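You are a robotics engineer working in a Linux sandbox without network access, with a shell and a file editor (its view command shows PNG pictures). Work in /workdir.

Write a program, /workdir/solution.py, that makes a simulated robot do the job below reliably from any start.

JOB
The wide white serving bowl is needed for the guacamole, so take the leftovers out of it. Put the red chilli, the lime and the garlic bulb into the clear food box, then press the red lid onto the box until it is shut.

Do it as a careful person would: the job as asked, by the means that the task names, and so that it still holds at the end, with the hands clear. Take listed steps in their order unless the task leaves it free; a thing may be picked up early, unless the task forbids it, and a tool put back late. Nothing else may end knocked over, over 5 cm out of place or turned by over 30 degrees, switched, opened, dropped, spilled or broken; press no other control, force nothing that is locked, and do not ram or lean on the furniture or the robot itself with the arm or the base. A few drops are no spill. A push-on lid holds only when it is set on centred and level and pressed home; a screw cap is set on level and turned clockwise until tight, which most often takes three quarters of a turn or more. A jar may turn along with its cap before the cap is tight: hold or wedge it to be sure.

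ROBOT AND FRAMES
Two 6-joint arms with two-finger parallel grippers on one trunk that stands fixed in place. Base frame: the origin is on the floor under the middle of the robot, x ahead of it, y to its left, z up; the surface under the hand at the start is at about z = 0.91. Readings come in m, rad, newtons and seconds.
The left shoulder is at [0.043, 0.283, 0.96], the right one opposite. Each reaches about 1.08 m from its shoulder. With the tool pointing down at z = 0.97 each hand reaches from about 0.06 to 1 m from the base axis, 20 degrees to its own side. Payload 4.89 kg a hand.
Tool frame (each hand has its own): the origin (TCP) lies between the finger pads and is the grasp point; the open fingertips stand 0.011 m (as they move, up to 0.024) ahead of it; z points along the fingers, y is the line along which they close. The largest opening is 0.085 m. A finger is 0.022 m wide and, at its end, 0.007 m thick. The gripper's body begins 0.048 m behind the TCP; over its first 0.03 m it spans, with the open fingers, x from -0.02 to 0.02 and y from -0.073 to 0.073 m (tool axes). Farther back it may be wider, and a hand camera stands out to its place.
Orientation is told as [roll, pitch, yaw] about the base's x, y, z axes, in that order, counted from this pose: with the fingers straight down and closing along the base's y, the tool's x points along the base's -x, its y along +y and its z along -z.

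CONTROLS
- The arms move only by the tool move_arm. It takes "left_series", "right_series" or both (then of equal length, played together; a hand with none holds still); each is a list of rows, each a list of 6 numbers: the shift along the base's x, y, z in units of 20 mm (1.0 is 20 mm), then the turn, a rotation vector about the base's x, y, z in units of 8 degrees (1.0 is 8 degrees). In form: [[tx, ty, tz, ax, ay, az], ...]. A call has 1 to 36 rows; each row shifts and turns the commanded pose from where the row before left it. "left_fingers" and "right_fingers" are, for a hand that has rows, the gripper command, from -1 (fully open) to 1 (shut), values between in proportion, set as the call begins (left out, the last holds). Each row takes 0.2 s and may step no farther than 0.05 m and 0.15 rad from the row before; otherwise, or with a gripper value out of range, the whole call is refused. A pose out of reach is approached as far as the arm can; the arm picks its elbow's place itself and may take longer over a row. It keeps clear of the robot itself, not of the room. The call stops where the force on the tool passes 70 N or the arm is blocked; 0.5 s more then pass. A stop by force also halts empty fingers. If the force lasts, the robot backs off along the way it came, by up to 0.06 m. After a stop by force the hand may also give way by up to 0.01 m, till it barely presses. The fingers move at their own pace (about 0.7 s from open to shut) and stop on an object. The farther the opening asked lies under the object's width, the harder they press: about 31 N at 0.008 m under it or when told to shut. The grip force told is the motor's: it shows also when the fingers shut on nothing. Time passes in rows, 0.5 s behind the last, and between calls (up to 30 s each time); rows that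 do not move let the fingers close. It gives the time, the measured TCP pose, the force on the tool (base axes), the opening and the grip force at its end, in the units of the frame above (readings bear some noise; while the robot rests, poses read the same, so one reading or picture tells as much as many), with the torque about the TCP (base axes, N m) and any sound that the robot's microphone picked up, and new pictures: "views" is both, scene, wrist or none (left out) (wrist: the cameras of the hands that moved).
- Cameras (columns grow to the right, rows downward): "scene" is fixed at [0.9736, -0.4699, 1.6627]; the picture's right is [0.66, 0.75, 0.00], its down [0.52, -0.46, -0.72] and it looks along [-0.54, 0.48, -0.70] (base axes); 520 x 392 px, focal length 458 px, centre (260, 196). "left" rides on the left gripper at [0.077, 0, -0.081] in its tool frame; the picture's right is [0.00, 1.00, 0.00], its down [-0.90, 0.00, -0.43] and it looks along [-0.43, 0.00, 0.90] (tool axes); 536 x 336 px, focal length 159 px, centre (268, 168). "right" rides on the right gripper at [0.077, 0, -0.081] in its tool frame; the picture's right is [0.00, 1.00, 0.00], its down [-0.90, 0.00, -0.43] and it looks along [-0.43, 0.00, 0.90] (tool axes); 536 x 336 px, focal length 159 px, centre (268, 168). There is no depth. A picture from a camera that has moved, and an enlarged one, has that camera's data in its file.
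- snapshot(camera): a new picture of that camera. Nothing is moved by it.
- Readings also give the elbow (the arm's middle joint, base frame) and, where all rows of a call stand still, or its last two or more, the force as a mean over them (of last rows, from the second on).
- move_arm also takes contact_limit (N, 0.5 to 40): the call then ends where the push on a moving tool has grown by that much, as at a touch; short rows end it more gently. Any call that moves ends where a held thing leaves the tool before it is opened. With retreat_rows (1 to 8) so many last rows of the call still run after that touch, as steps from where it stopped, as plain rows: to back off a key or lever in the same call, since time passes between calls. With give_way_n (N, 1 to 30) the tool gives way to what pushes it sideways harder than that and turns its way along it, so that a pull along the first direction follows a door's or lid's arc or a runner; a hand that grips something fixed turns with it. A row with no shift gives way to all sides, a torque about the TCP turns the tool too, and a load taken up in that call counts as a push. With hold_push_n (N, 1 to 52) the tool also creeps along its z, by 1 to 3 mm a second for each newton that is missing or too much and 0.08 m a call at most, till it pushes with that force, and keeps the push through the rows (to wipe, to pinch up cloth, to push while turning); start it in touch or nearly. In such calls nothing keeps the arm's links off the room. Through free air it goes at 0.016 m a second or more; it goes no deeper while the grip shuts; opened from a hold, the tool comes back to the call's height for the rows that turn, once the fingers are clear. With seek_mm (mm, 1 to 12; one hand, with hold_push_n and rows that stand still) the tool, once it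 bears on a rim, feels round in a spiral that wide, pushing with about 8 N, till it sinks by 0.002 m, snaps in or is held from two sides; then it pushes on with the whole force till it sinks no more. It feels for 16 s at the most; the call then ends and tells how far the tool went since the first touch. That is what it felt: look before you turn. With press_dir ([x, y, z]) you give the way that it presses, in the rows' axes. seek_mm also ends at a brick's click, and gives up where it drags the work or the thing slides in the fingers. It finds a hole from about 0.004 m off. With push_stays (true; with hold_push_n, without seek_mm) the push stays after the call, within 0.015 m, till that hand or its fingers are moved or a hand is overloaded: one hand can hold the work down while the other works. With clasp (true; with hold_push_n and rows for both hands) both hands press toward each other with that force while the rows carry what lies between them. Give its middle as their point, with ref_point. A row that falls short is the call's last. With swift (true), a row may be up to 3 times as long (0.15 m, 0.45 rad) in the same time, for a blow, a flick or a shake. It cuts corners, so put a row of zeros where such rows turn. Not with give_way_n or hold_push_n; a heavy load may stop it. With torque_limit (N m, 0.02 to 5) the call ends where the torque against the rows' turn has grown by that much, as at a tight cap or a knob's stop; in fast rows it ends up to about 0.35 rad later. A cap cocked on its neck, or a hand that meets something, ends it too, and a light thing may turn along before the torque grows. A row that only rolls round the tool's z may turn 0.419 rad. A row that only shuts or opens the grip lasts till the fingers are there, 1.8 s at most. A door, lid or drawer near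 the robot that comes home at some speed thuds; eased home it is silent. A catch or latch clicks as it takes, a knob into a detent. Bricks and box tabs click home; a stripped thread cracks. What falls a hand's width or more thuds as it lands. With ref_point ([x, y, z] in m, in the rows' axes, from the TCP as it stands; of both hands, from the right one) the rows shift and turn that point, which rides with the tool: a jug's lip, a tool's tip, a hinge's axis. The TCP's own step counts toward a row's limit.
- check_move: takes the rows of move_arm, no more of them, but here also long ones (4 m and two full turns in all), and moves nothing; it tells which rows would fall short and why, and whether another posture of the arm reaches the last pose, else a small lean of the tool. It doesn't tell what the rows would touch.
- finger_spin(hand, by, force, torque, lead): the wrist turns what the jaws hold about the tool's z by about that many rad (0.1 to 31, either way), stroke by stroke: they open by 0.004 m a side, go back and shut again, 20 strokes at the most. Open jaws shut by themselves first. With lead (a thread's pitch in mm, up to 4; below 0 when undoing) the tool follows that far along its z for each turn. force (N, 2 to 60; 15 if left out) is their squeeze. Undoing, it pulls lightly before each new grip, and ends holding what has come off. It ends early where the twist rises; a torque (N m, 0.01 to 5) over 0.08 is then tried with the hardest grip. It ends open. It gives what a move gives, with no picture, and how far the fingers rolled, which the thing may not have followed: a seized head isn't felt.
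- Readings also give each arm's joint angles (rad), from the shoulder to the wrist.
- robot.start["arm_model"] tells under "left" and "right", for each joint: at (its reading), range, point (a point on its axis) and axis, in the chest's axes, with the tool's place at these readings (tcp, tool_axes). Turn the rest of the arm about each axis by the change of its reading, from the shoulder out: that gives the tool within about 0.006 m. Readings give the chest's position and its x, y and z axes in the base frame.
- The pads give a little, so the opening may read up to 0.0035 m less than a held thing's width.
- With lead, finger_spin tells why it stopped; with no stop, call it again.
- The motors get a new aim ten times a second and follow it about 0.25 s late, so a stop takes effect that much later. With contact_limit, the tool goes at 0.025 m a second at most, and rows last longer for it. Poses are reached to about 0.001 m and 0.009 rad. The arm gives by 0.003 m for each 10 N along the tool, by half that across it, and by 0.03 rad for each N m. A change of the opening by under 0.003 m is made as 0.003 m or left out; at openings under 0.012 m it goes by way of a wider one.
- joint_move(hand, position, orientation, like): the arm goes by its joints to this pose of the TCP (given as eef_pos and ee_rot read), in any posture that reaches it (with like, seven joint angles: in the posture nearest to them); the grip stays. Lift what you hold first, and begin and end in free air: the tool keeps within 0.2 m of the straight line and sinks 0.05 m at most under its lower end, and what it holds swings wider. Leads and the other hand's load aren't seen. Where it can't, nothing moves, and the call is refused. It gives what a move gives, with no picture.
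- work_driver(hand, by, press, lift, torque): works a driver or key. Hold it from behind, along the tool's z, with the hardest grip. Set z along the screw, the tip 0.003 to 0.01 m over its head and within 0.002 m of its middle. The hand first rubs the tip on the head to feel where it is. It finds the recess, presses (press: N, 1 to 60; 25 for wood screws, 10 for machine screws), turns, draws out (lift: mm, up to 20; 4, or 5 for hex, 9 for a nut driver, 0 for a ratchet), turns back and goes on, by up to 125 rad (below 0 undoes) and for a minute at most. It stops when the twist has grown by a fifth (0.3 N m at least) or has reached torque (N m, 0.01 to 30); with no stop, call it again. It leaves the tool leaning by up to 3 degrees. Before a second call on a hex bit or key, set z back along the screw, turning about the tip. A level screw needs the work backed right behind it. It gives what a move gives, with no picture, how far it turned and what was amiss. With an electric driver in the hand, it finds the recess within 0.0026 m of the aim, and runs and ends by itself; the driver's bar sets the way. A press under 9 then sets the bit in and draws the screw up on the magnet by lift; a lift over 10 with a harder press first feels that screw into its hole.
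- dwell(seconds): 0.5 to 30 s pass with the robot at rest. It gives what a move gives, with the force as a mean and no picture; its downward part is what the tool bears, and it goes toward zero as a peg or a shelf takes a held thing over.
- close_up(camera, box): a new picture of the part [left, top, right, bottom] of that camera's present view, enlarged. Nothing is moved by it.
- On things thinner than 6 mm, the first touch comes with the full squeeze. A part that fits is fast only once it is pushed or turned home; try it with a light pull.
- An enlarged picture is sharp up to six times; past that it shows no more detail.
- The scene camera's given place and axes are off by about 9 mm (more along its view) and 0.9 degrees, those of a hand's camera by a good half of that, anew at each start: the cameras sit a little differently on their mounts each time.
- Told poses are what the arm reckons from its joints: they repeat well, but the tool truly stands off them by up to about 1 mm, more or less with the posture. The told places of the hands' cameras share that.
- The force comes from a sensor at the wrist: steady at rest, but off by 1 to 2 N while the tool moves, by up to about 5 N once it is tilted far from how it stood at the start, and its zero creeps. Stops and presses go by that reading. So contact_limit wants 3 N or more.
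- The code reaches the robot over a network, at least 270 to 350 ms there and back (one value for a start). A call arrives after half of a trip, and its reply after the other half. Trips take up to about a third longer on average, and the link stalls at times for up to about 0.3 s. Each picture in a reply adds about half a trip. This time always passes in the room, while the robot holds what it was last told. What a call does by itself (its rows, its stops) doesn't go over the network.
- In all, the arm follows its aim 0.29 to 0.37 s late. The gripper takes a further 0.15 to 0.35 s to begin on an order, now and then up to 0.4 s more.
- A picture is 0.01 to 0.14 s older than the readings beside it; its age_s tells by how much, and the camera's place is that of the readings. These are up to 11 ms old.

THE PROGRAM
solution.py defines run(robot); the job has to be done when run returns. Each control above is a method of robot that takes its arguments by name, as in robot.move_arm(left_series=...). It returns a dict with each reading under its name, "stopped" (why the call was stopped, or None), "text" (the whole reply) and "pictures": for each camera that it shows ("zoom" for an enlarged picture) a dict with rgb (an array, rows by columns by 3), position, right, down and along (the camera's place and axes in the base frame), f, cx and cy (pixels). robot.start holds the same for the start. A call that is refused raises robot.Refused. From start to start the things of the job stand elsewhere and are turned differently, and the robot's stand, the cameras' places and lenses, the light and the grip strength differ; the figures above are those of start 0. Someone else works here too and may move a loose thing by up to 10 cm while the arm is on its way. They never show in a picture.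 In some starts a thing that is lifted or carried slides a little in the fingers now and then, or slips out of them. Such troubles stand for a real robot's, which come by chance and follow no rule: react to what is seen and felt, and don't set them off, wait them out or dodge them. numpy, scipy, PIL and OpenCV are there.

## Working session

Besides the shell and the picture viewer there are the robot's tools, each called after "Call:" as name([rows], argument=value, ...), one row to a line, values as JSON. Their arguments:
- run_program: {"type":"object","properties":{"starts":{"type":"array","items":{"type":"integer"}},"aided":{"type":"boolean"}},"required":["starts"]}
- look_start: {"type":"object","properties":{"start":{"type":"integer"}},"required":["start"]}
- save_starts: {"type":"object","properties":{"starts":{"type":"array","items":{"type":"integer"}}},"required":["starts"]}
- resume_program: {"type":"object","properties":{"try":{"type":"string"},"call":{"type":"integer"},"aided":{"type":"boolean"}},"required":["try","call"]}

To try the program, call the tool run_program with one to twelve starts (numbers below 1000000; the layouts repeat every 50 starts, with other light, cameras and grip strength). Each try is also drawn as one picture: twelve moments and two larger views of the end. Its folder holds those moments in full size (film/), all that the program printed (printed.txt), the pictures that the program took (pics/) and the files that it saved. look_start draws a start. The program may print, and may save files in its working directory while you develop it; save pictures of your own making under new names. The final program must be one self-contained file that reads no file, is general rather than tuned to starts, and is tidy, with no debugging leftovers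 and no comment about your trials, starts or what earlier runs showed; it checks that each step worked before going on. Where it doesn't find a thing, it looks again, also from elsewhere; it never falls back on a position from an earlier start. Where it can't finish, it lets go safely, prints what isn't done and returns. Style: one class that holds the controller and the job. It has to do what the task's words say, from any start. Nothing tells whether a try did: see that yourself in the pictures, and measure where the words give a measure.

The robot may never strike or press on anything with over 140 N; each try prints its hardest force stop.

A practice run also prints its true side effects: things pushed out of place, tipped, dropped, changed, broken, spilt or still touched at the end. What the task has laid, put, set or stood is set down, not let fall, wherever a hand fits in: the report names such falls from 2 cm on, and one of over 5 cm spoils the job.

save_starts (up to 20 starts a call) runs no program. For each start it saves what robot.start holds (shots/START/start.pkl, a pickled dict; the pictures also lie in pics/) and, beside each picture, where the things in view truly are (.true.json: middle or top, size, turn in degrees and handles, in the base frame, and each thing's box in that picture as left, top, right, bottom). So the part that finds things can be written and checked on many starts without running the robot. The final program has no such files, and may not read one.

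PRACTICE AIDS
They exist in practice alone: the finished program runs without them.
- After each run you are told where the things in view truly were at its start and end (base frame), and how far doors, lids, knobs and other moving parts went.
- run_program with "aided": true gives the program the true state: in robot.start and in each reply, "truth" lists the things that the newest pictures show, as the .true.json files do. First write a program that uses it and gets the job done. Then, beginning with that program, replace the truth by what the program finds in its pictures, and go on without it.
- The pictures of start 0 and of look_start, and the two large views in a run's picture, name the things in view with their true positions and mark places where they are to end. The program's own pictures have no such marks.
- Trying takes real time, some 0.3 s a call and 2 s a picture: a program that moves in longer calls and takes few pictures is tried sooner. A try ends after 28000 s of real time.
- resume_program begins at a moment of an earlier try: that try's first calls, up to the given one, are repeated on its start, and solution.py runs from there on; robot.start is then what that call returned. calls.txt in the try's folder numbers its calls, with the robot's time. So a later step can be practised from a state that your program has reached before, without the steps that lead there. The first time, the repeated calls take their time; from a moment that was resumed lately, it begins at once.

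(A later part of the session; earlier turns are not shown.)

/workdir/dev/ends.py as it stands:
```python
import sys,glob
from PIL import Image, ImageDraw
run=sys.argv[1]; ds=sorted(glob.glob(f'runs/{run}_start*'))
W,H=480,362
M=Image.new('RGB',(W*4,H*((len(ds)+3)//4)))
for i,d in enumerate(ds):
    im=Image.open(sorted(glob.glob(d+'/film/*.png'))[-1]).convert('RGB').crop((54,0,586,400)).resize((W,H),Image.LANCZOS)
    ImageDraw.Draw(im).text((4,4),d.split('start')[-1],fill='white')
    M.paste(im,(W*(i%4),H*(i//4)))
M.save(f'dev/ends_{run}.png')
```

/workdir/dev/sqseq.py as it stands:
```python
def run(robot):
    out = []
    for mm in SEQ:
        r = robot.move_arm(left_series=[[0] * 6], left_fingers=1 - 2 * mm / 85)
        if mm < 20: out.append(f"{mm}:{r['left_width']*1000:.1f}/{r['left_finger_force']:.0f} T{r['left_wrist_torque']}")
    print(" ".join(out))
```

Call:
run_program(starts=[247,141,31,4,107,3,130,176], aided=true)

```text
start 247: the program ran to its end; ended at 227 s after 133 calls; force stops 0; side effects: none; picture: runs/086_start247/film.png
truly, at the start (base frame, m): chilli middle [0.744, 0.204, 0.928], turned -108.0 degrees; food box middle [0.538, -0.003, 0.94], turned -94.0 degrees; lime middle [0.715, 0.227, 0.941], turned -34.0 degrees; garlic bulb middle [0.695, 0.183, 0.948], turned -41.0 degrees; serving bowl middle [0.74, 0.2, 0.96], turned -90.0 degrees; lid middle [0.598, -0.21, 0.918], turned -90.0 degrees
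truly, at the end (base frame, m): chilli middle [0.736, 0.2, 0.926], turned -106.0 degrees; food box middle [0.538, -0.003, 0.94], turned -94.0 degrees; lime middle [0.705, 0.223, 0.943], turned -38.0 degrees; garlic bulb middle [0.778, 0.227, 0.948], turned 149.0 degrees; serving bowl middle [0.74, 0.2, 0.96], turned -90.0 degrees; third worktop cupboard drawer middle [0.685, 0.11, 0.761], slid to 0.0 (shut 0.0, open 0.34); blue glass mixing bowl middle [1.107, 0.131, 0.964], turned -90.0 degrees; potato masher middle [0.76, 0.57, 0.94], turned -90.0 degrees; lid middle [0.598, -0.21, 0.918], turned -90.0 degrees
truly, parts that move: third worktop cupboard drawer slides from 0 (shut) to 340 (open) mm: 0 at the start, 0 to 0 on the way, 0 at the end; fourth worktop cupboard drawer slides from 0 (shut) to 340 (open) mm: 0 at the start, 0 to 0 on the way, 0 at the end

start 141: the program ran to its end; ended at 228 s after 133 calls; force stops 0; side effects: none; picture: runs/086_start141/film.png
truly, at the start (base frame, m): chilli middle [0.694, 0.154, 0.928], turned -108.0 degrees; food box middle [0.484, -0.071, 0.94], turned -35.0 degrees; lime middle [0.665, 0.177, 0.941], turned -34.0 degrees; garlic bulb middle [0.645, 0.133, 0.948], turned -41.0 degrees; lid middle [0.588, -0.26, 0.918], turned -90.0 degrees; serving bowl middle [0.69, 0.15, 0.96], turned -90.0 degrees
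truly, at the end (base frame, m): chilli middle [0.686, 0.153, 0.927], turned -106.0 degrees; food box middle [0.484, -0.071, 0.94], turned -35.0 degrees; lime middle [0.664, 0.177, 0.941], turned -44.0 degrees; garlic bulb middle [0.731, 0.174, 0.948], turned 149.0 degrees; serving bowl middle [0.69, 0.15, 0.96], turned -90.0 degrees; third worktop cupboard drawer middle [0.635, 0.06, 0.761], slid to 0.0 (shut 0.0, open 0.34); blue glass mixing bowl middle [1.057, 0.081, 0.964], turned -90.0 degrees; potato masher middle [0.71, 0.52, 0.94], turned -90.0 degrees; fork middle [0.79, 0.52, 0.921], turned -90.0 degrees; lid middle [0.588, -0.26, 0.918], turned -90.0 degrees
truly, parts that move: third worktop cupboard drawer slides from 0 (shut) to 340 (open) mm: 0 at the start, 0 to 0 on the way, 0 at the end

start 31: the program ran to its end; ended at 229 s after 133 calls; force stops 0; side effects: none; picture: runs/086_start31/film.png
truly, at the start (base frame, m): chilli middle [0.744, 0.204, 0.928], turned -108.0 degrees; food box middle [0.709, -0.062, 0.94], turned -40.0 degrees; lime middle [0.715, 0.227, 0.941], turned -34.0 degrees; garlic bulb middle [0.695, 0.183, 0.948], turned -41.0 degrees; lid middle [0.521, -0.21, 0.918], turned -90.0 degrees; serving bowl middle [0.74, 0.2, 0.96], turned -90.0 degrees
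truly, at the end (base frame, m): chilli middle [0.739, 0.202, 0.926], turned -106.0 degrees; food box middle [0.709, -0.062, 0.94], turned -40.0 degrees; lime middle [0.711, 0.225, 0.942], turned -45.0 degrees; garlic bulb middle [0.778, 0.171, 0.948], turned 83.0 degrees; serving bowl middle [0.74, 0.2, 0.96], turned -90.0 degrees; third worktop cupboard drawer middle [0.685, 0.11, 0.761], slid to 0.0 (shut 0.0, open 0.34); scored avocado cube middle [1.005, -0.01, 0.95], turned 103.0 degrees; scored avocado cube middle [0.994, -0.036, 0.951], turned 103.0 degrees; scored avocado cube middle [0.992, -0.059, 0.953], turned 103.0 degrees; scored avocado cube middle [1.025, -0.03, 0.95], turned 103.0 degrees; scored avocado cube middle [1.015, -0.056, 0.95], turned 103.0 degrees; scored avocado cube middle [0.997, -0.08, 0.956], turned 103.0 degrees; big avocado half middle [1.014, -0.053, 0.955], turned 103.0 degrees; blue glass mixing bowl middle [1.107, 0.131, 0.964], turned -90.0 degrees; scored avocado cube middle [1.038, -0.053, 0.953], turned 103.0 degrees; scored avocado cube middle [1.02, -0.078, 0.952], turned 103.0 degrees
truly, parts that move: third worktop cupboard drawer slides from 0 (shut) to 340 (open) mm: 0 at the start, 0 to 0 on the way, 0 at the end; fourth worktop cupboard drawer slides from 0 (shut) to 340 (open) mm: 0 at the start, 0 to 0 on the way, 0 at the end

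start 4: the program ran to its end; ended at 240 s after 136 calls; force stops 0; side effects: none; picture: runs/086_start4/film.png
truly, at the start (base frame, m): chilli middle [0.744, 0.204, 0.928], turned -108.0 degrees; food box middle [0.656, -0.159, 0.94], turned -13.0 degrees; lime middle [0.715, 0.227, 0.941], turned -34.0 degrees; garlic bulb middle [0.695, 0.183, 0.948], turned -41.0 degrees; lid middle [0.68, -0.349, 0.918], turned -90.0 degrees
truly, at the end (base frame, m): chilli middle [0.737, 0.204, 0.926], turned -107.0 degrees; food box middle [0.656, -0.159, 0.94], turned -13.0 degrees; lime middle [0.708, 0.222, 0.942], turned -39.0 degrees; garlic bulb middle [0.778, 0.17, 0.948], turned 85.0 degrees; serving bowl middle [0.74, 0.2, 0.96], turned -90.0 degrees; third worktop cupboard drawer middle [0.685, 0.11, 0.761], slid to 0.0 (shut 0.0, open 0.34); big avocado half middle [1.014, -0.053, 0.955], turned 103.0 degrees; blue glass mixing bowl middle [1.107, 0.131, 0.964], turned -90.0 degrees; potato masher middle [0.76, 0.57, 0.94], turned -90.0 degrees; fork middle [0.84, 0.57, 0.921], turned -90.0 degrees; lid middle [0.68, -0.349, 0.918], turned -90.0 degrees
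truly, parts that move: third worktop cupboard drawer slides from 0 (shut) to 340 (open) mm: 0 at the start, 0 to 0 on the way, 0 at the end; fourth worktop cupboard drawer slides from 0 (shut) to 340 (open) mm: 0 at the start, 0 to 0 on the way, 0 at the end

start 107: the program ran to its end; ended at 232 s after 133 calls; force stops 0; side effects: none; picture: runs/086_start107/film.png
truly, at the start (base frame, m): chilli middle [0.694, 0.154, 0.928], turned -108.0 degrees; food box middle [0.744, -0.126, 0.94], turned -125.0 degrees; lime middle [0.665, 0.177, 0.941], turned -34.0 degrees; garlic bulb middle [0.645, 0.133, 0.948], turned -41.0 degrees; lid middle [0.63, -0.385, 0.918], turned -90.0 degrees; black phone middle [0.828, -0.304, 0.914], turned -85.0 degrees
truly, at the end (base frame, m): chilli middle [0.686, 0.151, 0.927], turned -107.0 degrees; food box middle [0.744, -0.126, 0.94], turned -125.0 degrees; lime middle [0.662, 0.175, 0.942], turned -46.0 degrees; garlic bulb middle [0.732, 0.173, 0.948], turned 150.0 degrees; serving bowl middle [0.69, 0.15, 0.96], turned -90.0 degrees; third worktop cupboard drawer middle [0.635, 0.06, 0.761], slid to 0.0 (shut 0.0, open 0.34); lid middle [0.63, -0.385, 0.918], turned -90.0 degrees; blue glass mixing bowl middle [1.057, 0.081, 0.964], turned -90.0 degrees; potato masher middle [0.71, 0.52, 0.94], turned -90.0 degrees; fork middle [0.79, 0.52, 0.921], turned -90.0 degrees
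truly, parts that move: third worktop cupboard drawer slides from 0 (shut) to 340 (open) mm: 0 at the start, 0 to 0 on the way, 0 at the end

start 3: the program ran to its end; ended at 216 s after 132 calls; force stops 0; side effects: none; picture: runs/086_start3/film.png
truly, at the start (base frame, m): chilli middle [0.744, 0.254, 0.928], turned -108.0 degrees; food box middle [0.826, -0.013, 0.94], turned 91.0 degrees; lime middle [0.715, 0.277, 0.941], turned -34.0 degrees; garlic bulb middle [0.695, 0.233, 0.948], turned -41.0 degrees; lid middle [0.582, -0.16, 0.918], turned -90.0 degrees
truly, at the end (base frame, m): chilli middle [0.738, 0.254, 0.927], turned -107.0 degrees; food box middle [0.826, -0.013, 0.94], turned 91.0 degrees; lime middle [0.708, 0.276, 0.942], turned -54.0 degrees; garlic bulb middle [0.776, 0.22, 0.948], turned 84.0 degrees; serving bowl middle [0.74, 0.25, 0.96], turned -90.0 degrees; lid middle [0.582, -0.16, 0.918], turned -90.0 degrees; black phone middle [0.878, -0.204, 0.914], turned -85.0 degrees; blue glass mixing bowl middle [1.107, 0.181, 0.964], turned -90.0 degrees; potato masher middle [0.76, 0.62, 0.94], turned -90.0 degrees; fork middle [0.84, 0.62, 0.921], turned -90.0 degrees; steel measuring spoon middle [0.895, 0.62, 0.919], turned -90.0 degrees
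truly, parts that move: fourth worktop cupboard drawer slides from 0 (shut) to 340 (open) mm: 0 at the start, 0 to 0 on the way, 0 at the end; third worktop cupboard drawer slides from 0 (shut) to 340 (open) mm: 0 at the start, 0 to 0 on the way, 0 at the end

start 130: the program ran to its end; ended at 244 s after 133 calls; force stops 0; side effects: none; picture: runs/086_start130/film.png
truly, at the start (base frame, m): chilli middle [0.644, 0.204, 0.928], turned -108.0 degrees; food box middle [0.706, -0.027, 0.94], turned -101.0 degrees; lime middle [0.615, 0.227, 0.941], turned -34.0 degrees; garlic bulb middle [0.595, 0.183, 0.948], turned -41.0 degrees; serving bowl middle [0.64, 0.2, 0.96], turned -90.0 degrees; lid middle [0.58, -0.283, 0.918], turned -90.0 degrees
truly, at the end (base frame, m): chilli middle [0.635, 0.197, 0.926], turned -104.0 degrees; food box middle [0.706, -0.027, 0.94], turned -101.0 degrees; lime middle [0.613, 0.226, 0.942], turned -41.0 degrees; garlic bulb middle [0.681, 0.225, 0.948], turned 149.0 degrees; serving bowl middle [0.64, 0.2, 0.96], turned -90.0 degrees; blue glass mixing bowl middle [1.007, 0.131, 0.964], turned -90.0 degrees; potato masher middle [0.66, 0.57, 0.94], turned -90.0 degrees; fork middle [0.74, 0.57, 0.921], turned -90.0 degrees; lid middle [0.58, -0.283, 0.918], turned -90.0 degrees; steel measuring spoon middle [0.795, 0.57, 0.919], turned -90.0 degrees

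start 176: the program ran to its end; ended at 232 s after 135 calls; force stops 0; side effects: chilli broken; picture: runs/086_start176/film.png
truly, at the start (base frame, m): chilli middle [0.694, 0.204, 0.928], turned -108.0 degrees; food box middle [0.661, -0.046, 0.94], turned 65.0 degrees; lime middle [0.665, 0.227, 0.941], turned -34.0 degrees; garlic bulb middle [0.645, 0.183, 0.948], turned -41.0 degrees; serving bowl middle [0.69, 0.2, 0.96], turned -90.0 degrees; lid middle [0.63, -0.305, 0.918], turned -90.0 degrees
truly, at the end (base frame, m): chilli middle [0.685, 0.203, 0.925], turned -111.0 degrees; food box middle [0.661, -0.046, 0.94], turned 65.0 degrees; lime middle [0.659, 0.224, 0.942], turned -34.0 degrees; garlic bulb middle [0.723, 0.165, 0.948], turned 72.0 degrees; serving bowl middle [0.69, 0.2, 0.96], turned -90.0 degrees; third worktop cupboard drawer middle [0.635, 0.11, 0.761], slid to 0.0 (shut 0.0, open 0.34); blue glass mixing bowl middle [1.057, 0.131, 0.964], turned -90.0 degrees; potato masher middle [0.71, 0.57, 0.94], turned -90.0 degrees; fork middle [0.79, 0.57, 0.921], turned -90.0 degrees; lid middle [0.63, -0.305, 0.918], turned -90.0 degrees; steel measuring spoon middle [0.845, 0.57, 0.919], turned -90.0 degrees
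truly, parts that move: third worktop cupboard drawer slides from 0 (shut) to 340 (open) mm: 0 at the start, 0 to 0 on the way, 0 at the end
```

```bash
cd /workdir && for d in runs/086_*; do echo "${d#*start}: $(cat $d/cycles.txt)"; done
```

```text
107: 16.0/16 13.6/6 15.3/14 15.3/13 15.3/16 15.3/16 15.3/16 15.3/14 15.5/17 15.3/15 15.5/16 15.3/16 15.3/14 15.3/16 15.5/14 15.3/13 15.3/13 15.3/13 15.3/15 15.3/16
130: 14.9/21 14.9/16 14.9/17 14.3/18 14.9/16 14.9/15 14.9/16 14.9/19 14.3/18 14.9/17 14.9/19 14.9/18 14.9/17 14.9/20 14.9/15 14.3/15 14.9/17 14.9/19 14.9/16 14.3/15
141: 16.5/18 14.8/14 15.1/15 15.1/14 15.1/13 15.1/15 15.1/13 15.1/15 15.1/17 15.7/15 15.1/16 15.1/14 15.1/13 15.7/15 15.1/16 15.1/14 15.1/13 15.1/14 15.1/14 15.1/13
176: 12.0/1>11.7/15 14.8/23 14.8/17 14.8/20 14.8/17 14.8/21 14.3/16 14.3/15 14.8/17 14.8/17 14.8/17 14.8/17 14.8/16 14.8/17 14.8/17 14.8/16 14.8/17 14.8/17 14.8/17 15.1/16
247: 15.1/21 14.5/13 14.7/20 14.7/20 14.7/18 14.7/17 14.7/19 14.7/18 14.7/19 14.7/16 14.7/17 14.7/17 14.5/17 14.7/19 14.7/16 14.7/16 14.5/17 14.5/17 14.5/17 14.7/16
3: 13.5/11 15.6/20 16.1/23 16.1/22 15.6/19 16.1/24 16.1/24 15.6/19 16.1/23 16.1/21 15.6/22 15.6/23 16.1/22 16.1/22 15.6/23 16.4/22 16.1/23 16.1/22 16.1/22 16.1/22
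31: 13.3/9 14.9/21 14.9/21 15.2/21 14.9/21 15.5/21 14.9/18 14.9/22 14.9/21 14.3/17 14.9/18 14.3/16 14.9/22 15.2/23 14.9/20 14.9/16 14.9/22 14.9/20 14.9/22 15.2/21
4: 13.7/7 11.2/1>8.3/1 15.5/20 15.5/21 15.5/20 15.1/21 15.5/19 15.1/20 15.5/20 15.5/20 15.1/20 15.1/20 14.4/12 15.5/20 15.1/20 15.1/20 15.1/17 15.1/21 15.1/20 15.5/20
```

```bash
cd /workdir && awk 'NR>=26 && NR<=44 {printf "%s:%s:%s ", $1,$2,substr($4,1,2)}' runs/086_start176/calls.txt; sed -i 's/ T{r\[.left_wrist_torque.\]}//' dev/sqseq.py; (echo "SEQ = [11.4]"; cat dev/sqseq.py) > solution.py
```

```text
26:69.9:mo 27:70.2:cl 28:70.7:cl 29:80.2:mo 30:80.5:cl 31:85.5:mo 32:88.3:mo 33:89.9:mo 34:92.3:mo 35:93.1:mo 36:94.3:mo 37:95.5:mo 38:97.1:mo 39:98.2:mo 40:99.7:mo 41:101.5:mo 42:102.7:mo 43:104.2:mo 44:105.3:mo 
```

```bash
cd /workdir && cmp main.py main_075.py && echo same; cat dev/sqseq.py; grep -n "SQUEEZES" -A6 main.py | head -60; ls runs | tail -12
```

```text
same
def run(robot):
    out = []
    for mm in SEQ:
        r = robot.move_arm(left_series=[[0] * 6], left_fingers=1 - 2 * mm / 85)
        if mm < 20: out.append(f"{mm}:{r['left_width']*1000:.1f}/{r['left_finger_force']:.0f}")
    print(" ".join(out))
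70:SQUEEZES = {
71-    "chilli": ((0.003, -0.0065, -0.0095), 5),
72-    "lime": ((0.002, -0.007, -0.011), 7),
73-    "garlic bulb": ((0.006, -0.002, -0.006, -0.01), 10),
74-}
75-# How far from the box's middle a food lies when it is against a side (chilli) or an end (lime).
76-TUCKED = {"chilli": 0.024, "lime": 0.037}
--
971:        steps, enough = SQUEEZES[name]
972-        for step in steps:
973-            self.set_fingers(hand, width + step)
974-            if self.grip_force(hand) < enough:
975-                self.move(hand, self.aim[hand])
976-            if self.grip_force(hand) >= enough:
977-                break
084_start141
084_start247
084_start31
085_start247
086_start107
086_start130
086_start141
086_start176
086_start247
086_start3
086_start31
086_start4
```

```bash
cd /workdir && sed -n 60,80p main.py; sed -n 955,1010p main.py; cat runs/086_start176/printed.txt | head -30; sed -n 25,45p runs/086_start176/calls.txt
```

```text
HALF_LENGTH = {name: chain[-1, 0] + chain[-1, 2] for name, chain in FOODS.items()}
CHILLI_RED_END, CHILLI_FLATNESS = 0.034, 0.36
# How much more room the fingers leave round each food than its balls take.
BERTH = {"chilli": 0.003, "lime": 0.0, "garlic bulb": 0.003}
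FOOD_PIXEL = 0.0007
APPROACH, GRASP_ROOM, RELEASE_GAP = 0.1, 0.005, 0.009
# How far the fingertips reach past a food's middle.
GRASP_DEPTH = {"chilli": 0.0065, "lime": 0.009, "garlic bulb": 0.014}
# The openings asked in turn, counted from a food's width, and the grip force that is enough to carry it.
# Each lies clearly above or under the width, since the gripper does not hold a bare touch steadily.
SQUEEZES = {
    "chilli": ((0.003, -0.0065, -0.0095), 5),
    "lime": ((0.002, -0.007, -0.011), 7),
    "garlic bulb": ((0.006, -0.002, -0.006, -0.01), 10),
}
# How far from the box's middle a food lies when it is against a side (chilli) or an end (lime).
TUCKED = {"chilli": 0.024, "lime": 0.037}

# Poses (x, y to the hand's own side, height over the counter, yaw) for calibrating the cameras, and spare ones.
LOOKOUTS = (((0.56, 0.24, 0.26, -1.4), (0.52, 0.20, 0.19, 0), (0.56, 0.24, 0.21, 1.4)),
            ((0.50, 0.34, 0.22, 0.7), (0.60, 0.30, 0.24, -0.7), (0.48, 0.24, 0.17, -1.6)))
            for along, aside, spare in holds:
                offset = (aside, 0, GRASP_DEPTH[name] - self.tip_ahead(width))
                position, opening = self.point_on(name, food, along) + axes @ offset, min(width + spare, MAX_OPENING)
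                score = 0.1 * spare - 0.08 * abs(along - 0.024) - 0.3 * abs(aside) - awkward
                if score + GRASP_ROOM > best.score and self.can_approach(hand, position, axes):
                    room = self.room_at(name, position, axes, width, opening)
                    score += min(room, GRASP_ROOM)
                    if score > best.score:
                        best = Record(score=score, position=position, axes=axes,
                                      opening=opening, width=width, room=room)
        if not np.isfinite(best.score):
            raise RuntimeError(f"the {name} is out of reach")
        return best

    def squeeze(self, name, hand, width):
        """Closes the fingers in steps until they press hard enough; tells whether they have something between them."""
        steps, enough = SQUEEZES[name]
        for step in steps:
            self.set_fingers(hand, width + step)
            if self.grip_force(hand) < enough:
                self.move(hand, self.aim[hand])
            if self.grip_force(hand) >= enough:
                break
        return self.grip_force(hand) > 2

    def pick(self, name, hand, grasp):
        """Takes a food up, after a last look that it has not moved; tells whether it is in the hand."""
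        food, position, axes, back = self.foods[name], grasp.position, grasp.axes, APPROACH * grasp.axes[:, 2]
        self.travel(hand, position - back, axes, opening=grasp.opening)
        seen = self.spot(name, self.close_up(hand, food.centre, 0.08), food.centre, 0.012, food)
        if not self.trusts(food.centre, seen is not None):
            return False
        if self.move(hand, (position - back, axes), (position - back / 8, axes), step=0.005, touch=4):
            self.move(hand, (position, axes), step=0.0015, touch=3)
        if (position - self.pose(hand)[0]) @ axes[:, 2] < 0.005:
            if self.squeeze(name, hand, grasp.width):
                pose = self.within(food, *self.pose(hand))
                self.held = Record(name=name, hand=hand, pose=pose, taken_at=self.aim[hand])
                self.shift(hand, -back, step=0.012)
                if self.still_holding():
                    return True
            self.set_fingers(hand, grasp.opening)
        self.move(hand, (position - back, axes), step=0.012)
        return False

    def set_aside(self, wanted, hand):
        """Moves a food that crowds another round the bowl's axis, so that it comes to rest as it did before."""
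        point = self.point_on(wanted, self.foods[wanted], 0.024 * (wanted == "chilli"))
        grasps = {name: self.plan_grasp(name, hand) for name in self.foods_in("bowl") if name != wanted}
        gaps = {name: norm(self.foods[name].centre - point) - RADIUS[name] for name in grasps}
        name = max(grasps, key=lambda name: min(grasps[name].room, GRASP_ROOM) - 0.25 * gaps[name])
        centre, grasp = self.foods[name].centre, grasps[name]
        middle, best = self.things["bowl"].position, Record(score=-np.inf)
        for angle in np.radians(np.arange(50, 311, 10)):
            spin = self.turn(angle * UP)
            position, place = (middle + spin @ (spot - middle) for spot in (grasp.position, centre))
25 67.7 s move_arm
26 69.9 s move_arm
27 70.2 s close_up
28 70.7 s close_up
29 80.2 s move_arm
30 80.5 s close_up
31 85.5 s move_arm
32 88.3 s move_arm
33 89.9 s move_arm
34 92.3 s move_arm
35 93.1 s move_arm
36 94.3 s move_arm
37 95.5 s move_arm
38 97.1 s move_arm
39 98.2 s move_arm
40 99.7 s move_arm
41 101.5 s move_arm
42 102.7 s move_arm
43 104.2 s move_arm
44 105.3 s move_arm
45 106.9 s move_arm
```

```bash
cd /workdir && (echo "SEQ = [11.4]"; cat dev/sqseq.py) > solution.py; python3 dev/ends.py 076
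```

```text
(no output)
```

Call:
resume_program(try="086_start176", call=33, aided=true)

```text
start 176: the program ran to its end; ended at 92 s after 1 calls; force stops 0; side effects: chilli broken; chilli is still touched; picture: runs/087_start176/film.png
truly, at the start (base frame, m): chilli middle [0.694, 0.204, 0.928], turned -108.0 degrees; food box middle [0.661, -0.046, 0.94], turned 65.0 degrees; lime middle [0.665, 0.227, 0.941], turned -34.0 degrees; garlic bulb middle [0.645, 0.183, 0.948], turned -41.0 degrees; serving bowl middle [0.69, 0.2, 0.96], turned -90.0 degrees; lid middle [0.63, -0.305, 0.918], turned -90.0 degrees
truly, at the end (base frame, m): chilli middle [0.683, 0.201, 0.93], turned -110.0 degrees; food box middle [0.661, -0.046, 0.94], turned 65.0 degrees; lime middle [0.658, 0.221, 0.942], turned -42.0 degrees; garlic bulb middle [0.723, 0.163, 0.949], turned 69.0 degrees; serving bowl middle [0.69, 0.2, 0.96], turned -90.0 degrees; third worktop cupboard drawer middle [0.635, 0.11, 0.761], slid to 0.0 (shut 0.0, open 0.34); fork middle [0.79, 0.57, 0.921], turned -90.0 degrees; potato masher middle [0.71, 0.57, 0.94], turned -90.0 degrees; blue glass mixing bowl middle [1.057, 0.131, 0.964], turned -90.0 degrees; lid middle [0.63, -0.305, 0.918], turned -90.0 degrees
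truly, parts that move: third worktop cupboard drawer slides from 0 (shut) to 340 (open) mm: 0 at the start, 0 to 0 on the way, 0 at the end
11.4:11.7/1
```

View /workdir/dev/ends_076.png

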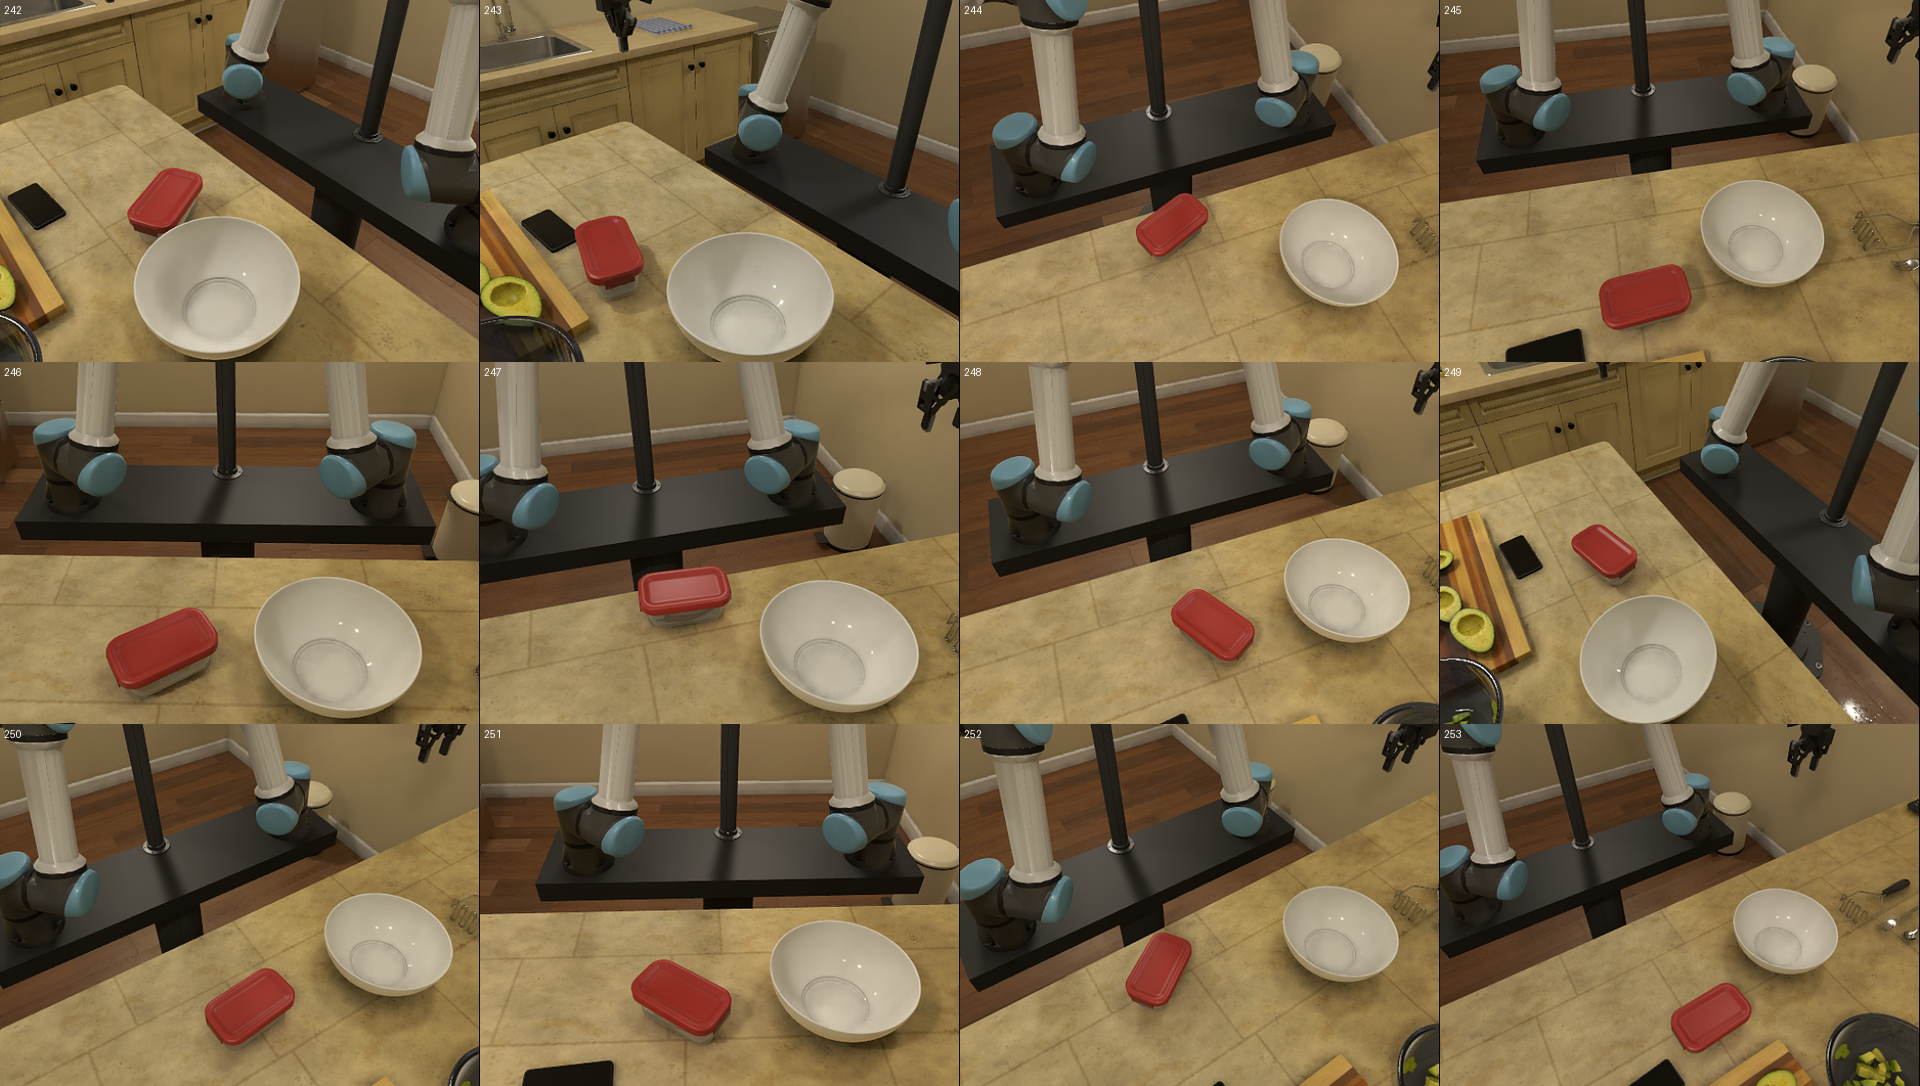

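```bash
cd /workdir && (echo "SEQ = [10.9]"; cat dev/sqseq.py) > solution.py
```

```text
(no output)
```

Call:
resume_program(try="086_start176", call=33, aided=true)

```text
start 176: the program ran to its end; ended at 92 s after 1 calls; force stops 0; side effects: chilli is still touched; picture: runs/088_start176/film.png
truly, at the start (base frame, m): chilli middle [0.694, 0.204, 0.928], turned -108.0 degrees; food box middle [0.661, -0.046, 0.94], turned 65.0 degrees; lime middle [0.665, 0.227, 0.941], turned -34.0 degrees; garlic bulb middle [0.645, 0.183, 0.948], turned -41.0 degrees; serving bowl middle [0.69, 0.2, 0.96], turned -90.0 degrees; lid middle [0.63, -0.305, 0.918], turned -90.0 degrees
truly, at the end (base frame, m): chilli middle [0.682, 0.202, 0.931], turned -109.0 degrees; food box middle [0.661, -0.046, 0.94], turned 65.0 degrees; lime middle [0.656, 0.223, 0.943], turned -42.0 degrees; garlic bulb middle [0.723, 0.163, 0.949], turned 69.0 degrees; serving bowl middle [0.69, 0.2, 0.96], turned -90.0 degrees; third worktop cupboard drawer middle [0.635, 0.11, 0.761], slid to 0.0 (shut 0.0, open 0.34); blue glass mixing bowl middle [1.057, 0.131, 0.964], turned -90.0 degrees; lid middle [0.63, -0.305, 0.918], turned -90.0 degrees
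truly, parts that move: third worktop cupboard drawer slides from 0 (shut) to 340 (open) mm: 0 at the start, 0 to 0 on the way, 0 at the end
10.9:13.3/12
```

Call:
resume_program(try="076_start247", call=34, aided=true)

```text
start 247: the program ran to its end; ended at 88 s after 1 calls; force stops 0; side effects: chilli is still touched; picture: runs/089_start247/film.png
truly, at the start (base frame, m): chilli middle [0.744, 0.204, 0.928], turned -108.0 degrees; food box middle [0.538, -0.003, 0.94], turned -94.0 degrees; lime middle [0.715, 0.227, 0.941], turned -34.0 degrees; garlic bulb middle [0.695, 0.183, 0.948], turned -41.0 degrees; serving bowl middle [0.74, 0.2, 0.96], turned -90.0 degrees; lid middle [0.598, -0.21, 0.918], turned -90.0 degrees
truly, at the end (base frame, m): chilli middle [0.738, 0.2, 0.931], turned -114.0 degrees; food box middle [0.538, -0.003, 0.94], turned -94.0 degrees; lime middle [0.714, 0.226, 0.942], turned -33.0 degrees; garlic bulb middle [0.782, 0.224, 0.948], turned 148.0 degrees; serving bowl middle [0.74, 0.2, 0.96], turned -90.0 degrees; third worktop cupboard drawer middle [0.685, 0.11, 0.761], slid to 0.0 (shut 0.0, open 0.34); blue glass mixing bowl middle [1.107, 0.131, 0.964], turned -90.0 degrees; potato masher middle [0.76, 0.57, 0.94], turned -90.0 degrees; lid middle [0.598, -0.21, 0.918], turned -90.0 degrees
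truly, parts that move: third worktop cupboard drawer slides from 0 (shut) to 340 (open) mm: 0 at the start, 0 to 0 on the way, 0 at the end
10.9:14.7/21
```

```bash
cd /workdir && (echo "SEQ = [10.7]"; cat dev/sqseq.py) > solution.py; ls -t dev | head -20
```

```text
ends_076.png
sqseq.py
sqloop.py
wrap.py
sq2.py
sqtest.py
c247.png
sq.py
ends_075.png
ends.py
wraplines.py
spotdbg.py
gre2.py
gdbg.py
gz2.py
tuckdbg.py
tuckre.py
landings.pkl
landings.py
gz.py
```

Call:
resume_program(try="076_start247", call=34, aided=true)

```text
start 247: the program ran to its end; ended at 87 s after 1 calls; force stops 0; side effects: chilli is still touched; picture: runs/090_start247/film.png
truly, at the start (base frame, m): chilli middle [0.744, 0.204, 0.928], turned -108.0 degrees; food box middle [0.538, -0.003, 0.94], turned -94.0 degrees; lime middle [0.715, 0.227, 0.941], turned -34.0 degrees; garlic bulb middle [0.695, 0.183, 0.948], turned -41.0 degrees; serving bowl middle [0.74, 0.2, 0.96], turned -90.0 degrees; lid middle [0.598, -0.21, 0.918], turned -90.0 degrees
truly, at the end (base frame, m): chilli middle [0.739, 0.2, 0.931], turned -114.0 degrees; food box middle [0.538, -0.003, 0.94], turned -94.0 degrees; lime middle [0.714, 0.226, 0.942], turned -33.0 degrees; garlic bulb middle [0.782, 0.224, 0.948], turned 147.0 degrees; serving bowl middle [0.74, 0.2, 0.96], turned -90.0 degrees; third worktop cupboard drawer middle [0.685, 0.11, 0.761], slid to 0.0 (shut 0.0, open 0.34); blue glass mixing bowl middle [1.107, 0.131, 0.964], turned -90.0 degrees; potato masher middle [0.76, 0.57, 0.94], turned -90.0 degrees; lid middle [0.598, -0.21, 0.918], turned -90.0 degrees
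truly, parts that move: third worktop cupboard drawer slides from 0 (shut) to 340 (open) mm: 0 at the start, 0 to 0 on the way, 0 at the end
10.7:14.7/22
```

```bash
cd /workdir && (echo "SEQ = [11.15]"; cat dev/sqseq.py) > solution.py
```

```text
(no output)
```

Call:
resume_program(try="086_start176", call=33, aided=true)

```text
start 176: the program ran to its end; ended at 91 s after 1 calls; force stops 0; side effects: chilli is still touched; picture: runs/091_start176/film.png
truly, at the start (base frame, m): chilli middle [0.694, 0.204, 0.928], turned -108.0 degrees; food box middle [0.661, -0.046, 0.94], turned 65.0 degrees; lime middle [0.665, 0.227, 0.941], turned -34.0 degrees; garlic bulb middle [0.645, 0.183, 0.948], turned -41.0 degrees; serving bowl middle [0.69, 0.2, 0.96], turned -90.0 degrees; lid middle [0.63, -0.305, 0.918], turned -90.0 degrees
truly, at the end (base frame, m): chilli middle [0.682, 0.202, 0.932], turned -109.0 degrees; food box middle [0.661, -0.046, 0.94], turned 65.0 degrees; lime middle [0.656, 0.223, 0.944], turned -42.0 degrees; garlic bulb middle [0.723, 0.163, 0.949], turned 69.0 degrees; serving bowl middle [0.69, 0.2, 0.96], turned -90.0 degrees; third worktop cupboard drawer middle [0.635, 0.11, 0.761], slid to 0.0 (shut 0.0, open 0.34); blue glass mixing bowl middle [1.057, 0.131, 0.964], turned -90.0 degrees; lid middle [0.63, -0.305, 0.918], turned -90.0 degrees
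truly, parts that move: third worktop cupboard drawer slides from 0 (shut) to 340 (open) mm: 0 at the start, 0 to 0 on the way, 0 at the end
11.15:13.5/8
```

```bash
cd /workdir && cat dev/sqloop.py; cat dev/wrap.py; cat mk.sh; sed -n '/def set_fingers/,/def grip_force/p' main.py | head -40; cat runs/086_start247/printed.txt
```

```text
class Trial(LeftoverPacker):
    def squeeze(self, name, hand, width):
        if name != "chilli":
            return super().squeeze(name, hand, width)
        rng, (home, axes), out = np.random.default_rng(1), self.aim[hand], []
        for k in range(CYCLES):
            s = ""
            self.set_fingers(hand, 0.020)
            for mm in ASKS:
                self.set_fingers(hand, mm / 1000)
                if self.grip_force(hand) < 5:
                    self.move(hand, self.aim[hand])
                s += ">" * bool(s) + f"{self.opening(hand) * 1000:.1f}/{self.grip_force(hand):.0f}"
                if self.grip_force(hand) >= 5:
                    break
            out.append(s)
            self.shift(hand, 0.006 * UP)
            self.set_fingers(hand, 0.028)
            self.move(hand, (home + axes @ (rng.uniform(-0.002, 0.002), rng.uniform(-0.002, 0.002), 0), axes))
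        open("cycles.txt", "w").write(" ".join(out))
        self.shift(hand, 0.1 * UP)
        raise StopIteration
def run(robot):
    try:
        Trial(robot).run()
    except StopIteration:
        pass


# ---- development wrapper
import time as _time, pickle as _pickle
_LOG = open("log.txt", "w")
def _fmt(v):
    if isinstance(v, np.ndarray):
        return str(np.round(v, 4).tolist()) if v.size <= 3 else (f"R(h={np.degrees(np.arctan2(v[1,0],v[0,0])):.1f},z={np.round(v[:,2],2).tolist()})" if v.shape == (3, 3) else f"arr{v.shape}")
    if isinstance(v, Record):
        return "view" if hasattr(v, "rgb") else "{" + " ".join(f"{k}={_fmt(x)}" for k, x in vars(v).items()) + "}"
    if isinstance(v, (float, np.floating)):
        return f"{v:.4f}"
    if isinstance(v, (tuple, list)):
        return "(" + ",".join(_fmt(x) for x in v[:4]) + ")"
        return "{" + " ".join(str(k) for k in v) + "}"
    return str(v)
class _Spy:
    def __init__(self, robot):
        self._r = robot; self.start = robot.start; self.Refused = robot.Refused; self.truth = {}; self.n = 0; self.t = 0; self.seen = set(); self.last = {}
    def __getattr__(self, name):
        def call(**kw):
            r = getattr(self._r, name)(**kw); self.n += 1; self.t = r.get("t", self.t)
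            for x in r.get("truth") or []:
                key = (x.get("centre"), x.get("yaw"), x.get("tilt"))
                if x["name"] not in self.seen:
                    self.seen.add(x["name"]); print("      THING", x["name"], x.get("centre"), x.get("size"), x.get("foot_top_z"), file=_LOG)
                if x["name"] in ("chilli", "lime", "garlic bulb", "food box", "lid", "serving bowl") and self.truth.get(x["name"]) != key:
                    self.truth[x["name"]] = key; print(f"      TRUE {x['name']} {key}", file=_LOG)
            if name == "move_arm":
                h = "left" if "left_series" in kw else "right"
                now = np.array(r[h+'_eef_pos']); was = self.last.get(h, np.array(self.start[h+'_eef_pos']))
                err = np.round((now - was - 0.02 * np.array(kw[h+'_series'])[:, :3].sum(0)) * 1000, 1).tolist()
                self.last = {s: np.array(r[s+'_eef_pos']) for s in SIDE}
                heard = [l for l in r["text"].splitlines() if l.startswith("heard")]
                print(f"    #{self.n} t={self.t} {h[0]} rows={len(kw[h+'_series'])} {r[h+'_eef_pos']} {r[h+'_ee_rot']} w={r[h+'_width']}/{r[h+'_finger_force']} F={r[h+'_contact_force']} {str(r['stopped'] or '')[:48] + (r['stopped'] or '')[-_TAIL:]} {heard or ''} E={err}", file=_LOG)
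            _LOG.flush()
            return r
        return call
_DUMP = []; _TAIL = 1
def _trace(name):
    inner = getattr(LeftoverPacker, name)
    def outer(self, *a, **k):
        if name in _ENTER:
            print(f"> {name} {_fmt(a[:2])} #{self.robot.n}", file=_LOG)
        out = inner(self, *a, **k)
        if name == "check_pinch":
            g = self.held.grip; print("  grip", _fmt(g.position), np.round(np.degrees(Rotation.from_matrix(g.axes @ TOOL_DOWN).as_euler("ZYX")), 2), file=_LOG)
        print(f"  = {name} {a[0] if a and isinstance(a[0], str) else ''} -> {_fmt(out)}", file=_LOG); _LOG.flush()
        if name in ("spot", "fit_outline") and _SAVE:
            _DUMP.append((name, a, k, out, self.robot.n, dict(self.things), dict(self.robot.truth)))
        return out
    setattr(LeftoverPacker, name, outer)
_SAVE = True
_ENTER = ("pack", "pick", "place", "tuck", "find_food", "search_counter", "take_lid", "lay_lid", "nudge_lid", "press_lid", "let_go", "set_aside")
for _n in _ENTER + ("spot", "fit_outline", "plan_grasp", "plan_release", "plan_tuck", "calibrate", "plan_pinch", "check_pinch", "off_seat", "rough_lid"):
    if hasattr(LeftoverPacker, _n):
        _trace(_n)
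def run(robot):
    packer = LeftoverPacker(_Spy(robot))
    try:
        packer.run()
    finally:
        _pickle.dump((packer.tone, packer.mount, _DUMP), open("dump.pkl", "wb"))
        print("strength", packer.strength)
#!/bin/sh
cat /workdir/main.py /workdir/dev/wrap.py > /workdir/solution.py && python3 -m py_compile /workdir/solution.py
    def set_fingers(self, hand, opening):
        self.move(hand, self.aim[hand], opening=opening)

    def travel(self, hand, position, axes, **options):
        """Goes to a pose by a way on which the hand and its load pass over everything."""
        self.make_room(hand, position)
        goals, height = [], BOWL_RIM + (0.045 if self.held is None else 0.07)
        if norm((position - self.aim[hand][0])[:2]) > 0.03 or norm(self.turn_between(axes, self.aim[hand][1])) > 0.3:
            for place, turned in (self.aim[hand], (position, axes)):
                raised = np.append(place[:2], max(place[2], height))
                upright, yaw = self.reaches(hand, raised, turned), self.yaw_of(hand, place, turned)
                goals.append((raised, turned) if upright else self.leaning_pose(hand, raised, yaw))
        return self.move(hand, *goals, (position, axes), **options)

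    def parking(self, hand):
        return np.array([0.42, SIDE[hand] * 0.56, COUNTER + 0.28]), self.attitude(0)

    def park(self, hand):
        position, axes = self.aim[hand]
        if norm(position - self.parking(hand)[0]) > 0.02:
            raised = np.append(position[:2], max(position[2], BOWL_RIM + 0.07))
            over = self.leaning_pose(hand, raised, self.yaw_of(hand, position, axes))
            self.move(hand, over, self.parking(hand), step=0.045)

    def make_room(self, hand, position):
        """Parks the other hand if it stands near where this one is going."""
        other = "left" if hand == "right" else "right"
        if SIDE[other] * (self.aim[other][0][1] - position[1]) < 0.45:
            self.park(other)

    def handiest(self, point, preferred):
        """The preferred hand, unless only the other one can work upright at this place."""
        upright = [hand for hand in SIDE if self.reaches(hand, point, self.attitude(self.middle_yaw(hand, point)))]
        if preferred in upright:
            return preferred
        return upright[0] if upright else min(SIDE, key=lambda hand: norm(point - self.base[hand]))

    # ------------------------------------------------------------------ cameras

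    def view(self, camera, picture, mount=None):
```

```bash
cd /workdir && sed -i 's/print("strength", packer.strength)/print("sim time", packer.robot.t, "calls", packer.robot.n)/' dev/wrap.py && sed -i 's/"chilli": ((0.003, -0.0065, -0.0095), 5)/"chilli": ((0.003, -0.0061, -0.0092), 5)/' main.py && diff main.py main_075.py; (cat main.py; echo "CYCLES = 20; ASKS = (10.9, 7.8)"; cat dev/sqloop.py) > solution.py; python3 -m py_compile solution.py; for s in 107 130 141 176 247 3 31 4; do echo $s; cat runs/086_start$s/cycles.txt; echo; done
```

```text
71c71
<     "chilli": ((0.003, -0.0061, -0.0092), 5),
---
>     "chilli": ((0.003, -0.0065, -0.0095), 5),
107
16.0/16 13.6/6 15.3/14 15.3/13 15.3/16 15.3/16 15.3/16 15.3/14 15.5/17 15.3/15 15.5/16 15.3/16 15.3/14 15.3/16 15.5/14 15.3/13 15.3/13 15.3/13 15.3/15 15.3/16
130
14.9/21 14.9/16 14.9/17 14.3/18 14.9/16 14.9/15 14.9/16 14.9/19 14.3/18 14.9/17 14.9/19 14.9/18 14.9/17 14.9/20 14.9/15 14.3/15 14.9/17 14.9/19 14.9/16 14.3/15
141
16.5/18 14.8/14 15.1/15 15.1/14 15.1/13 15.1/15 15.1/13 15.1/15 15.1/17 15.7/15 15.1/16 15.1/14 15.1/13 15.7/15 15.1/16 15.1/14 15.1/13 15.1/14 15.1/14 15.1/13
176
12.0/1>11.7/15 14.8/23 14.8/17 14.8/20 14.8/17 14.8/21 14.3/16 14.3/15 14.8/17 14.8/17 14.8/17 14.8/17 14.8/16 14.8/17 14.8/17 14.8/16 14.8/17 14.8/17 14.8/17 15.1/16
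247
15.1/21 14.5/13 14.7/20 14.7/20 14.7/18 14.7/17 14.7/19 14.7/18 14.7/19 14.7/16 14.7/17 14.7/17 14.5/17 14.7/19 14.7/16 14.7/16 14.5/17 14.5/17 14.5/17 14.7/16
3
13.5/11 15.6/20 16.1/23 16.1/22 15.6/19 16.1/24 16.1/24 15.6/19 16.1/23 16.1/21 15.6/22 15.6/23 16.1/22 16.1/22 15.6/23 16.4/22 16.1/23 16.1/22 16.1/22 16.1/22
31
13.3/9 14.9/21 14.9/21 15.2/21 14.9/21 15.5/21 14.9/18 14.9/22 14.9/21 14.3/17 14.9/18 14.3/16 14.9/22 15.2/23 14.9/20 14.9/16 14.9/22 14.9/20 14.9/22 15.2/21
4
13.7/7 11.2/1>8.3/1 15.5/20 15.5/21 15.5/20 15.1/21 15.5/19 15.1/20 15.5/20 15.5/20 15.1/20 15.1/20 14.4/12 15.5/20 15.1/20 15.1/20 15.1/17 15.1/21 15.1/20 15.5/20
```

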